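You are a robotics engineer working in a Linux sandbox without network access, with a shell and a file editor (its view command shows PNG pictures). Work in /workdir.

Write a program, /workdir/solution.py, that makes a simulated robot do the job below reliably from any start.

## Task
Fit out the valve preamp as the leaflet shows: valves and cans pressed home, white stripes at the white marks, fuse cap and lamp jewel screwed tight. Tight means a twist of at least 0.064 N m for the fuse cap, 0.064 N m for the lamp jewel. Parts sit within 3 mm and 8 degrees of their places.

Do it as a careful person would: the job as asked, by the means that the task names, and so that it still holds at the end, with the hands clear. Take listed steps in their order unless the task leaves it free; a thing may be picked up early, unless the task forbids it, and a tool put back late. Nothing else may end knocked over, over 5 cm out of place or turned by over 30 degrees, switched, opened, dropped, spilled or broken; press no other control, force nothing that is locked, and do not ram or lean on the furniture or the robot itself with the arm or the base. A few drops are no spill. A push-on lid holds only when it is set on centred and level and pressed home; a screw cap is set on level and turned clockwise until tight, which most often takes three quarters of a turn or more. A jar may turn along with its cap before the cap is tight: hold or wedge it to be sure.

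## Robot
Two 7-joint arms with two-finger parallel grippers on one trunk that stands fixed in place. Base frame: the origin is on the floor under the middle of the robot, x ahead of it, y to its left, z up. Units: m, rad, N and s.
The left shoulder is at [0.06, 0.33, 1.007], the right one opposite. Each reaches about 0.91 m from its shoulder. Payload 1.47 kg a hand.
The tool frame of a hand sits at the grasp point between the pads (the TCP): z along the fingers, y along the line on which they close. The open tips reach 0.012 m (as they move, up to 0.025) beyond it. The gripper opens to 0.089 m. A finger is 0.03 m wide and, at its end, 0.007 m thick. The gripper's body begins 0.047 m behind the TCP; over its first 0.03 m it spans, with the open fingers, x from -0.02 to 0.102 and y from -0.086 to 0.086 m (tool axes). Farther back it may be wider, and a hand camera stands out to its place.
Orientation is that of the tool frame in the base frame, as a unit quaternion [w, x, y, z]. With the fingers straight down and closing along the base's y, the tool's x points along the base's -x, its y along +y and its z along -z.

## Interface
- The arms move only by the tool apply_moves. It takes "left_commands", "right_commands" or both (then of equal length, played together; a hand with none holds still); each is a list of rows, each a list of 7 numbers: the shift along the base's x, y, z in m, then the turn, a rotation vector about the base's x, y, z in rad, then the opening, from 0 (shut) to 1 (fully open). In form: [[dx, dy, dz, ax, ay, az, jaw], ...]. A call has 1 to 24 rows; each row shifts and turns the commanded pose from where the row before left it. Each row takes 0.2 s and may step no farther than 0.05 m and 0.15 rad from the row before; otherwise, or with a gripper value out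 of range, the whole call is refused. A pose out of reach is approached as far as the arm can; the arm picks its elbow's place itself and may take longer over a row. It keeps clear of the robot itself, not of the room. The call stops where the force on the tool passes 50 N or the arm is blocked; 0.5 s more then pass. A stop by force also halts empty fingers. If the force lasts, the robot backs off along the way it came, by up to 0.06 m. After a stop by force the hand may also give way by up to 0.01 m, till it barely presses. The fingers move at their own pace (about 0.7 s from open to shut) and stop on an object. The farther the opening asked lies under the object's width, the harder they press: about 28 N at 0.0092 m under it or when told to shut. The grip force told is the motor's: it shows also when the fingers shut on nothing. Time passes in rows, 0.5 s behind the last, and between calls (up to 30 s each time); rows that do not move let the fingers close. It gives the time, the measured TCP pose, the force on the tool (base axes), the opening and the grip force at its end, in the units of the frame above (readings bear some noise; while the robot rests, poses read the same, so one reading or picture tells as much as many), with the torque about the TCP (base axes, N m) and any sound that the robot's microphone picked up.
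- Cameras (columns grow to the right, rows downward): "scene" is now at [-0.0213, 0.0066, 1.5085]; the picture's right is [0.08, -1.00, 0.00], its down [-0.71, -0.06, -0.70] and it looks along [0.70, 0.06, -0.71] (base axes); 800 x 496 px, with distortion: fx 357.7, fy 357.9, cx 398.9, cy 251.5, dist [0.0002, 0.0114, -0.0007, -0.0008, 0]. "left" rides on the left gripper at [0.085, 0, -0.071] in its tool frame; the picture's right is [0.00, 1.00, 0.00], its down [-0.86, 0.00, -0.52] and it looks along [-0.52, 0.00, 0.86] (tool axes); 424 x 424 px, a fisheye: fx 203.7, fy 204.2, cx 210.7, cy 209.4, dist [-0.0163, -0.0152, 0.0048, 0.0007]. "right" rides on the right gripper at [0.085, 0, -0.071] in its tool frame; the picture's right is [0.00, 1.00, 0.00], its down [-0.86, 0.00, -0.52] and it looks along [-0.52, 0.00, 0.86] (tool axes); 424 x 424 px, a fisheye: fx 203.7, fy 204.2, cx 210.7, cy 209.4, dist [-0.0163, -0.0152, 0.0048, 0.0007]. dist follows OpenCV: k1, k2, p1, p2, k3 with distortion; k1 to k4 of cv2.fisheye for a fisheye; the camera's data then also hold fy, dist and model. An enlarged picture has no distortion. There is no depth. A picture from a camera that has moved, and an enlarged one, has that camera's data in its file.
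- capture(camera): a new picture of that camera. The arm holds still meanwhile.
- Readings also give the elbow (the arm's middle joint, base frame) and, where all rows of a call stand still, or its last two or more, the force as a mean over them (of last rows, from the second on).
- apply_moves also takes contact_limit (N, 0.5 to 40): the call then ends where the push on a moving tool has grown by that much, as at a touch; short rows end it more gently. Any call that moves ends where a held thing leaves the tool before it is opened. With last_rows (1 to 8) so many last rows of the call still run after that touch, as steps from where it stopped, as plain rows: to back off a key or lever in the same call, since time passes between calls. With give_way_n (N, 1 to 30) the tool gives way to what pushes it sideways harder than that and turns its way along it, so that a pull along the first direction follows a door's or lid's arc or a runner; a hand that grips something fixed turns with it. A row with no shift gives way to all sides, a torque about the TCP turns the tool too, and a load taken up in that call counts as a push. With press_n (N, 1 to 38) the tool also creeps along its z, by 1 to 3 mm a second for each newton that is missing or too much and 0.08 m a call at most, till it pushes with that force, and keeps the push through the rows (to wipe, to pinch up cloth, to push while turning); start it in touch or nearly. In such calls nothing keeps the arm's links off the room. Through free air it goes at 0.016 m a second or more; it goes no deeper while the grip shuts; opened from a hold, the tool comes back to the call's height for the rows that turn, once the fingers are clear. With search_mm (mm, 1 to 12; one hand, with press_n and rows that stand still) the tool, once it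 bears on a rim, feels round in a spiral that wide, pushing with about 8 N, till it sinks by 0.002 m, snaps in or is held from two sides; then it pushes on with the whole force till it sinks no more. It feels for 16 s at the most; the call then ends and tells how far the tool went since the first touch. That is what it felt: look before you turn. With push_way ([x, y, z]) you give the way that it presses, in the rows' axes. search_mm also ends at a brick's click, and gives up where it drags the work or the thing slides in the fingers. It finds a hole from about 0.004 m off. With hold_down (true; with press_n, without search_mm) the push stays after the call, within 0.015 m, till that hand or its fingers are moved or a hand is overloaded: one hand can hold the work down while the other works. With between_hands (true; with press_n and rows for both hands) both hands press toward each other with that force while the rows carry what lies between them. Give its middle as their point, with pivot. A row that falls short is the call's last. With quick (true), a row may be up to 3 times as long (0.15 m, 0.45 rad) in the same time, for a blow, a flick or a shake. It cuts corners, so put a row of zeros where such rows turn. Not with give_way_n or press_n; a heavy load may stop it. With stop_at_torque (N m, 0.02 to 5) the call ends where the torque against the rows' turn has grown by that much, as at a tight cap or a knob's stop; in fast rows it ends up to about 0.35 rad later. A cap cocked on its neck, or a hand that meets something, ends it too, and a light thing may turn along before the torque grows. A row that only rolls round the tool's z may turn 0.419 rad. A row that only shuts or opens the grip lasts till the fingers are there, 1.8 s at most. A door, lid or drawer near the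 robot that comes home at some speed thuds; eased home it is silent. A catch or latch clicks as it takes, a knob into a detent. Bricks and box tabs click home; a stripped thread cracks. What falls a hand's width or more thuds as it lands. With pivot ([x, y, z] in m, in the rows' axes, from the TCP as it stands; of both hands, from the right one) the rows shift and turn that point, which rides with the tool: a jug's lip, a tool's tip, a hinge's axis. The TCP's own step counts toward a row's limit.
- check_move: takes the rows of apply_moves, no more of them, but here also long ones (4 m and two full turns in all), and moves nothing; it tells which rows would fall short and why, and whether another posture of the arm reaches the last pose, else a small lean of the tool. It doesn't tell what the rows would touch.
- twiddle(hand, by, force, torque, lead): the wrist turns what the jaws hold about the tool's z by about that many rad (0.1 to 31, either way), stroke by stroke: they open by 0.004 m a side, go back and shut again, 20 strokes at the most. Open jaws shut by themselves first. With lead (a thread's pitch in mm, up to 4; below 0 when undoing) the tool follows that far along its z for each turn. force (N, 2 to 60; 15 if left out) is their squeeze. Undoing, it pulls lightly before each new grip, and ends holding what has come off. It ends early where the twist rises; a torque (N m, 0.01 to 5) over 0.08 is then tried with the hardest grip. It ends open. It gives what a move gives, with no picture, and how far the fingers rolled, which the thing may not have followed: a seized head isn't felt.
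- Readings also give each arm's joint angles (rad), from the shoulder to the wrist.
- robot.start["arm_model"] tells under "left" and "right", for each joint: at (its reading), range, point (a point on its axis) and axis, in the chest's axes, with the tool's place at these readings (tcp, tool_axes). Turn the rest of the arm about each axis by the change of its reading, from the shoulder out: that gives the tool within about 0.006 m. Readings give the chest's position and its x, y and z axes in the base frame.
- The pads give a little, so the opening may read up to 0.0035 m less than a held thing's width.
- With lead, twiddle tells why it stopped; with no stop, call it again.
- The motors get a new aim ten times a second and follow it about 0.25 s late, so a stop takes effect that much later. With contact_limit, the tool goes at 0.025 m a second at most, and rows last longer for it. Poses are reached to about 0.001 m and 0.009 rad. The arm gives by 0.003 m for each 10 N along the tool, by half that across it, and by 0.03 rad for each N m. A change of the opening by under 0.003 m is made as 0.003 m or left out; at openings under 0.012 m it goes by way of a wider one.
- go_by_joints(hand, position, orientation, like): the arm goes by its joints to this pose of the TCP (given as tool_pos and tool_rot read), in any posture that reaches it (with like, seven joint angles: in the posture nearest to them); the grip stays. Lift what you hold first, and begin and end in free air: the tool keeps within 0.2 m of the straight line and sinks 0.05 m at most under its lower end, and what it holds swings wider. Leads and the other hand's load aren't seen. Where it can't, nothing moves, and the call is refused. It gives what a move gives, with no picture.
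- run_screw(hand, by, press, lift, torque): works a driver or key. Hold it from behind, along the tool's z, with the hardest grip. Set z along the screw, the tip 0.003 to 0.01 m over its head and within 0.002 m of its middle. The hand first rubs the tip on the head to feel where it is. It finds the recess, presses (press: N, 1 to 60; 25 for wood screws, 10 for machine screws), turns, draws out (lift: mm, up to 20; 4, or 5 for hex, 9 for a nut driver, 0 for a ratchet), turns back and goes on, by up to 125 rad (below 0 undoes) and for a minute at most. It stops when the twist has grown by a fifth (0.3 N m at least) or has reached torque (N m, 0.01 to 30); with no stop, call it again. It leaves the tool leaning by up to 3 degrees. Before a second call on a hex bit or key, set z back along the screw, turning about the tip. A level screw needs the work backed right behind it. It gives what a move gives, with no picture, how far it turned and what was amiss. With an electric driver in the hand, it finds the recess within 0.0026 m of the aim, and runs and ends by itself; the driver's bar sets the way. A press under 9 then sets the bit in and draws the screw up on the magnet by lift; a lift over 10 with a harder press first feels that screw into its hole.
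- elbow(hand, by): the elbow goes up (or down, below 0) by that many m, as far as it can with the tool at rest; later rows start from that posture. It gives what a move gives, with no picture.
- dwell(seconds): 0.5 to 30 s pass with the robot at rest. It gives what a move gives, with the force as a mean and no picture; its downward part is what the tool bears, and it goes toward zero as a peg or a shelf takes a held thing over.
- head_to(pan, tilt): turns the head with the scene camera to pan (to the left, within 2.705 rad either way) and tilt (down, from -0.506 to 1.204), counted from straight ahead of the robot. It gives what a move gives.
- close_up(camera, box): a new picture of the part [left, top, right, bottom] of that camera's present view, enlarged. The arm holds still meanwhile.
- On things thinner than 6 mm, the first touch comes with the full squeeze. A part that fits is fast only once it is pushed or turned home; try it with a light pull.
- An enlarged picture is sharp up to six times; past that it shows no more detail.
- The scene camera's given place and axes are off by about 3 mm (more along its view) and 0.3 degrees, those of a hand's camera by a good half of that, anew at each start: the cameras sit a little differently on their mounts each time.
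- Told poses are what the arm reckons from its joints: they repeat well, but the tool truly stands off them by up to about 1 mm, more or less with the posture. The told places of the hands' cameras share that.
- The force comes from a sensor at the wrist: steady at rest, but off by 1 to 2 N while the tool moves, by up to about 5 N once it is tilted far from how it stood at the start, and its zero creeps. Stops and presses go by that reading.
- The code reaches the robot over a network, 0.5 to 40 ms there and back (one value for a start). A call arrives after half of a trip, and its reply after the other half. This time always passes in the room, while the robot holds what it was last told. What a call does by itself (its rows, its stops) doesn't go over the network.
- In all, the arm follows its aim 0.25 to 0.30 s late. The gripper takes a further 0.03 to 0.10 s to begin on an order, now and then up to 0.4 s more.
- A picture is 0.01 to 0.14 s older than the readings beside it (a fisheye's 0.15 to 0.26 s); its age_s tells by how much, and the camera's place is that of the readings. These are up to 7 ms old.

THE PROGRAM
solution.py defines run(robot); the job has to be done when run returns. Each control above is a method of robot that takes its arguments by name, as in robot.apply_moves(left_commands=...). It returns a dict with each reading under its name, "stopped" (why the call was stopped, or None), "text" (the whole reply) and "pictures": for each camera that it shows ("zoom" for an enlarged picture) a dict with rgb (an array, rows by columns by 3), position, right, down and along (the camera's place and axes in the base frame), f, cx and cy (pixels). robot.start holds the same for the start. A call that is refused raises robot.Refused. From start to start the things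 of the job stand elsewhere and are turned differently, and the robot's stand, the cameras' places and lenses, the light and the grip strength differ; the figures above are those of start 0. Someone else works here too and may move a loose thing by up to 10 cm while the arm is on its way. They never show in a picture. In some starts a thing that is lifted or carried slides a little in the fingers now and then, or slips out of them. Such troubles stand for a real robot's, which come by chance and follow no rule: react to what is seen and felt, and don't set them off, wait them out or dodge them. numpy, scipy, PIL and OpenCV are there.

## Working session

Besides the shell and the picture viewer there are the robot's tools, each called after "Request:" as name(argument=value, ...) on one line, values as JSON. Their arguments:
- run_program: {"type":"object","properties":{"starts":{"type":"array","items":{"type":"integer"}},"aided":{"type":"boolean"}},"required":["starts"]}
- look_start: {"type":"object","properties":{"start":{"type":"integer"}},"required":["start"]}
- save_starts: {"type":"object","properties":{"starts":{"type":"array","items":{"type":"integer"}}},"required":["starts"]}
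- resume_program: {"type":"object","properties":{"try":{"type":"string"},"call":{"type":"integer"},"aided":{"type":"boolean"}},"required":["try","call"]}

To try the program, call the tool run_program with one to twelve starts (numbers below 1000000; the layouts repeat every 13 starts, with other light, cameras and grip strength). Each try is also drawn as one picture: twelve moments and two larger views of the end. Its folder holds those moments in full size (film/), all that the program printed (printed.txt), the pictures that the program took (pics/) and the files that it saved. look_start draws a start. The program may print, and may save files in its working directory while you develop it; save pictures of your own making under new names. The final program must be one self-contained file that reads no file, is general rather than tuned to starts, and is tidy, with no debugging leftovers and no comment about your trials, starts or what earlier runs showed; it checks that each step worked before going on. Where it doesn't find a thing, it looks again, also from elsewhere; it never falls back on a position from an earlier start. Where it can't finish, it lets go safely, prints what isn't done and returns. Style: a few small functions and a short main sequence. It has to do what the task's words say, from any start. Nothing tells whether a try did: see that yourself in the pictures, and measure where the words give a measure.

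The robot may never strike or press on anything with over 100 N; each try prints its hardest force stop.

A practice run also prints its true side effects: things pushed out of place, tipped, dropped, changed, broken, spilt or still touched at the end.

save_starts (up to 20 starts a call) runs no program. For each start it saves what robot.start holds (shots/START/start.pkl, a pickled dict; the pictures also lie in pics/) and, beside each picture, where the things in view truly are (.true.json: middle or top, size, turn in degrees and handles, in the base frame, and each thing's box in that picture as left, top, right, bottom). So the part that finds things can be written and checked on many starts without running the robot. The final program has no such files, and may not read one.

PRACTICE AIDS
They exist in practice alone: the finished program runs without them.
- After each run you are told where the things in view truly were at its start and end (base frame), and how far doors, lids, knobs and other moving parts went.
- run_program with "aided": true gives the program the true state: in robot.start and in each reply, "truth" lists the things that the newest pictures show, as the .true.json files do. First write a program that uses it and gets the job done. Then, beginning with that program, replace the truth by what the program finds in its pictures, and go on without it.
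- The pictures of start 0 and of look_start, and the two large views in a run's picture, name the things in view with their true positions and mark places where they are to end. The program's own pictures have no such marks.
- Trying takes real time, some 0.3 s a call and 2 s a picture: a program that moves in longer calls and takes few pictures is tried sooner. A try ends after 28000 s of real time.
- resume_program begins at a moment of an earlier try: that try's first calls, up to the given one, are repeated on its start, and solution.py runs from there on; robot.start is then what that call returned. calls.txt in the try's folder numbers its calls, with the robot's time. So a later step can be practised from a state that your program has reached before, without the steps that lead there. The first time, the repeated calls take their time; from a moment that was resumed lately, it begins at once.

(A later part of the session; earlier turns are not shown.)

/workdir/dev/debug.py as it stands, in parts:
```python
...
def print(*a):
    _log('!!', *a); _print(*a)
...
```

View /workdir/tmp/end063.png

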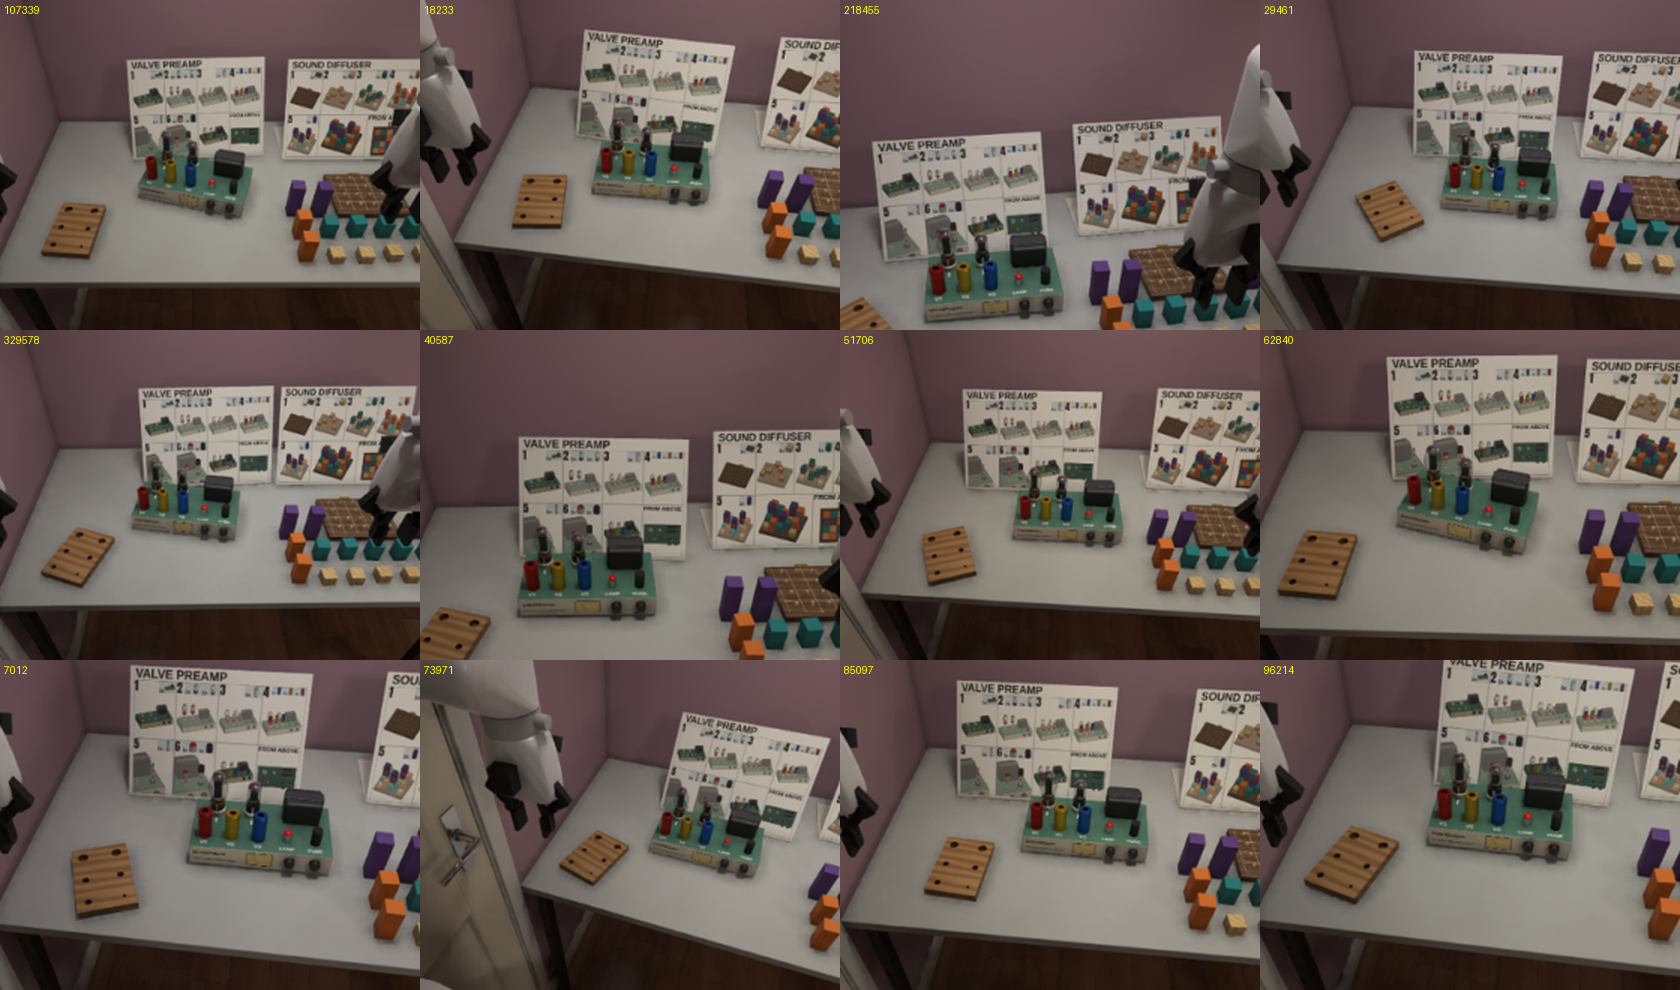

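```bash
cd /workdir && python3 - <<'E'
from PIL import Image, ImageDraw
ns=['469','509','544','571','727']
ims=[Image.open(f'runs/063_start7012/pics/{n}_zoom.png').convert('RGB') for n in ns]
print([i.size for i in ims])
W=560
H=int(W*ims[0].size[1]/ims[0].size[0])
M=Image.new('RGB',(W*3,H*2))
for i,(n,im) in enumerate(zip(ns,ims)):
    im=im.resize((W,H),Image.LANCZOS); ImageDraw.Draw(im).text((4,4),n,fill=(255,255,0))
    M.paste(im,((i%3)*W,(i//3)*H))
M.save('tmp/s7012.png')
E
grep -nE "truth|open\(|pickle|imwrite|\.save\(|start [0-9]|trial|debug" solution.py; python3 -m py_compile solution.py && echo compiled; md5sum solution.py runs/063_start7012/solution.py
```

```text
[(800, 499), (800, 499), (800, 499), (800, 499), (800, 499)]
compiled
d0406c8f6dc24140a5726fdb1f096e1d  solution.py
d0406c8f6dc24140a5726fdb1f096e1d  runs/063_start7012/solution.py
```

View /workdir/tmp/s7012.png

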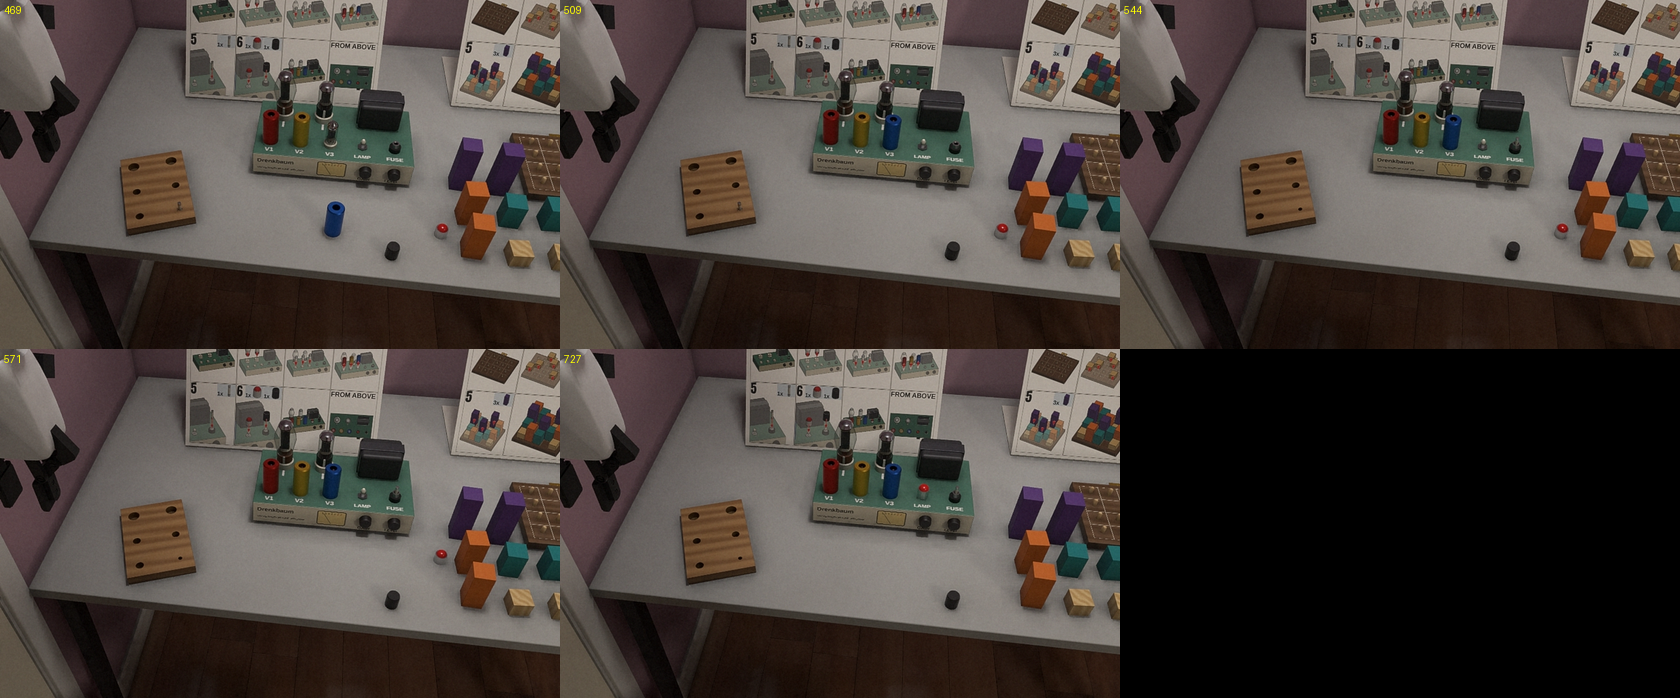

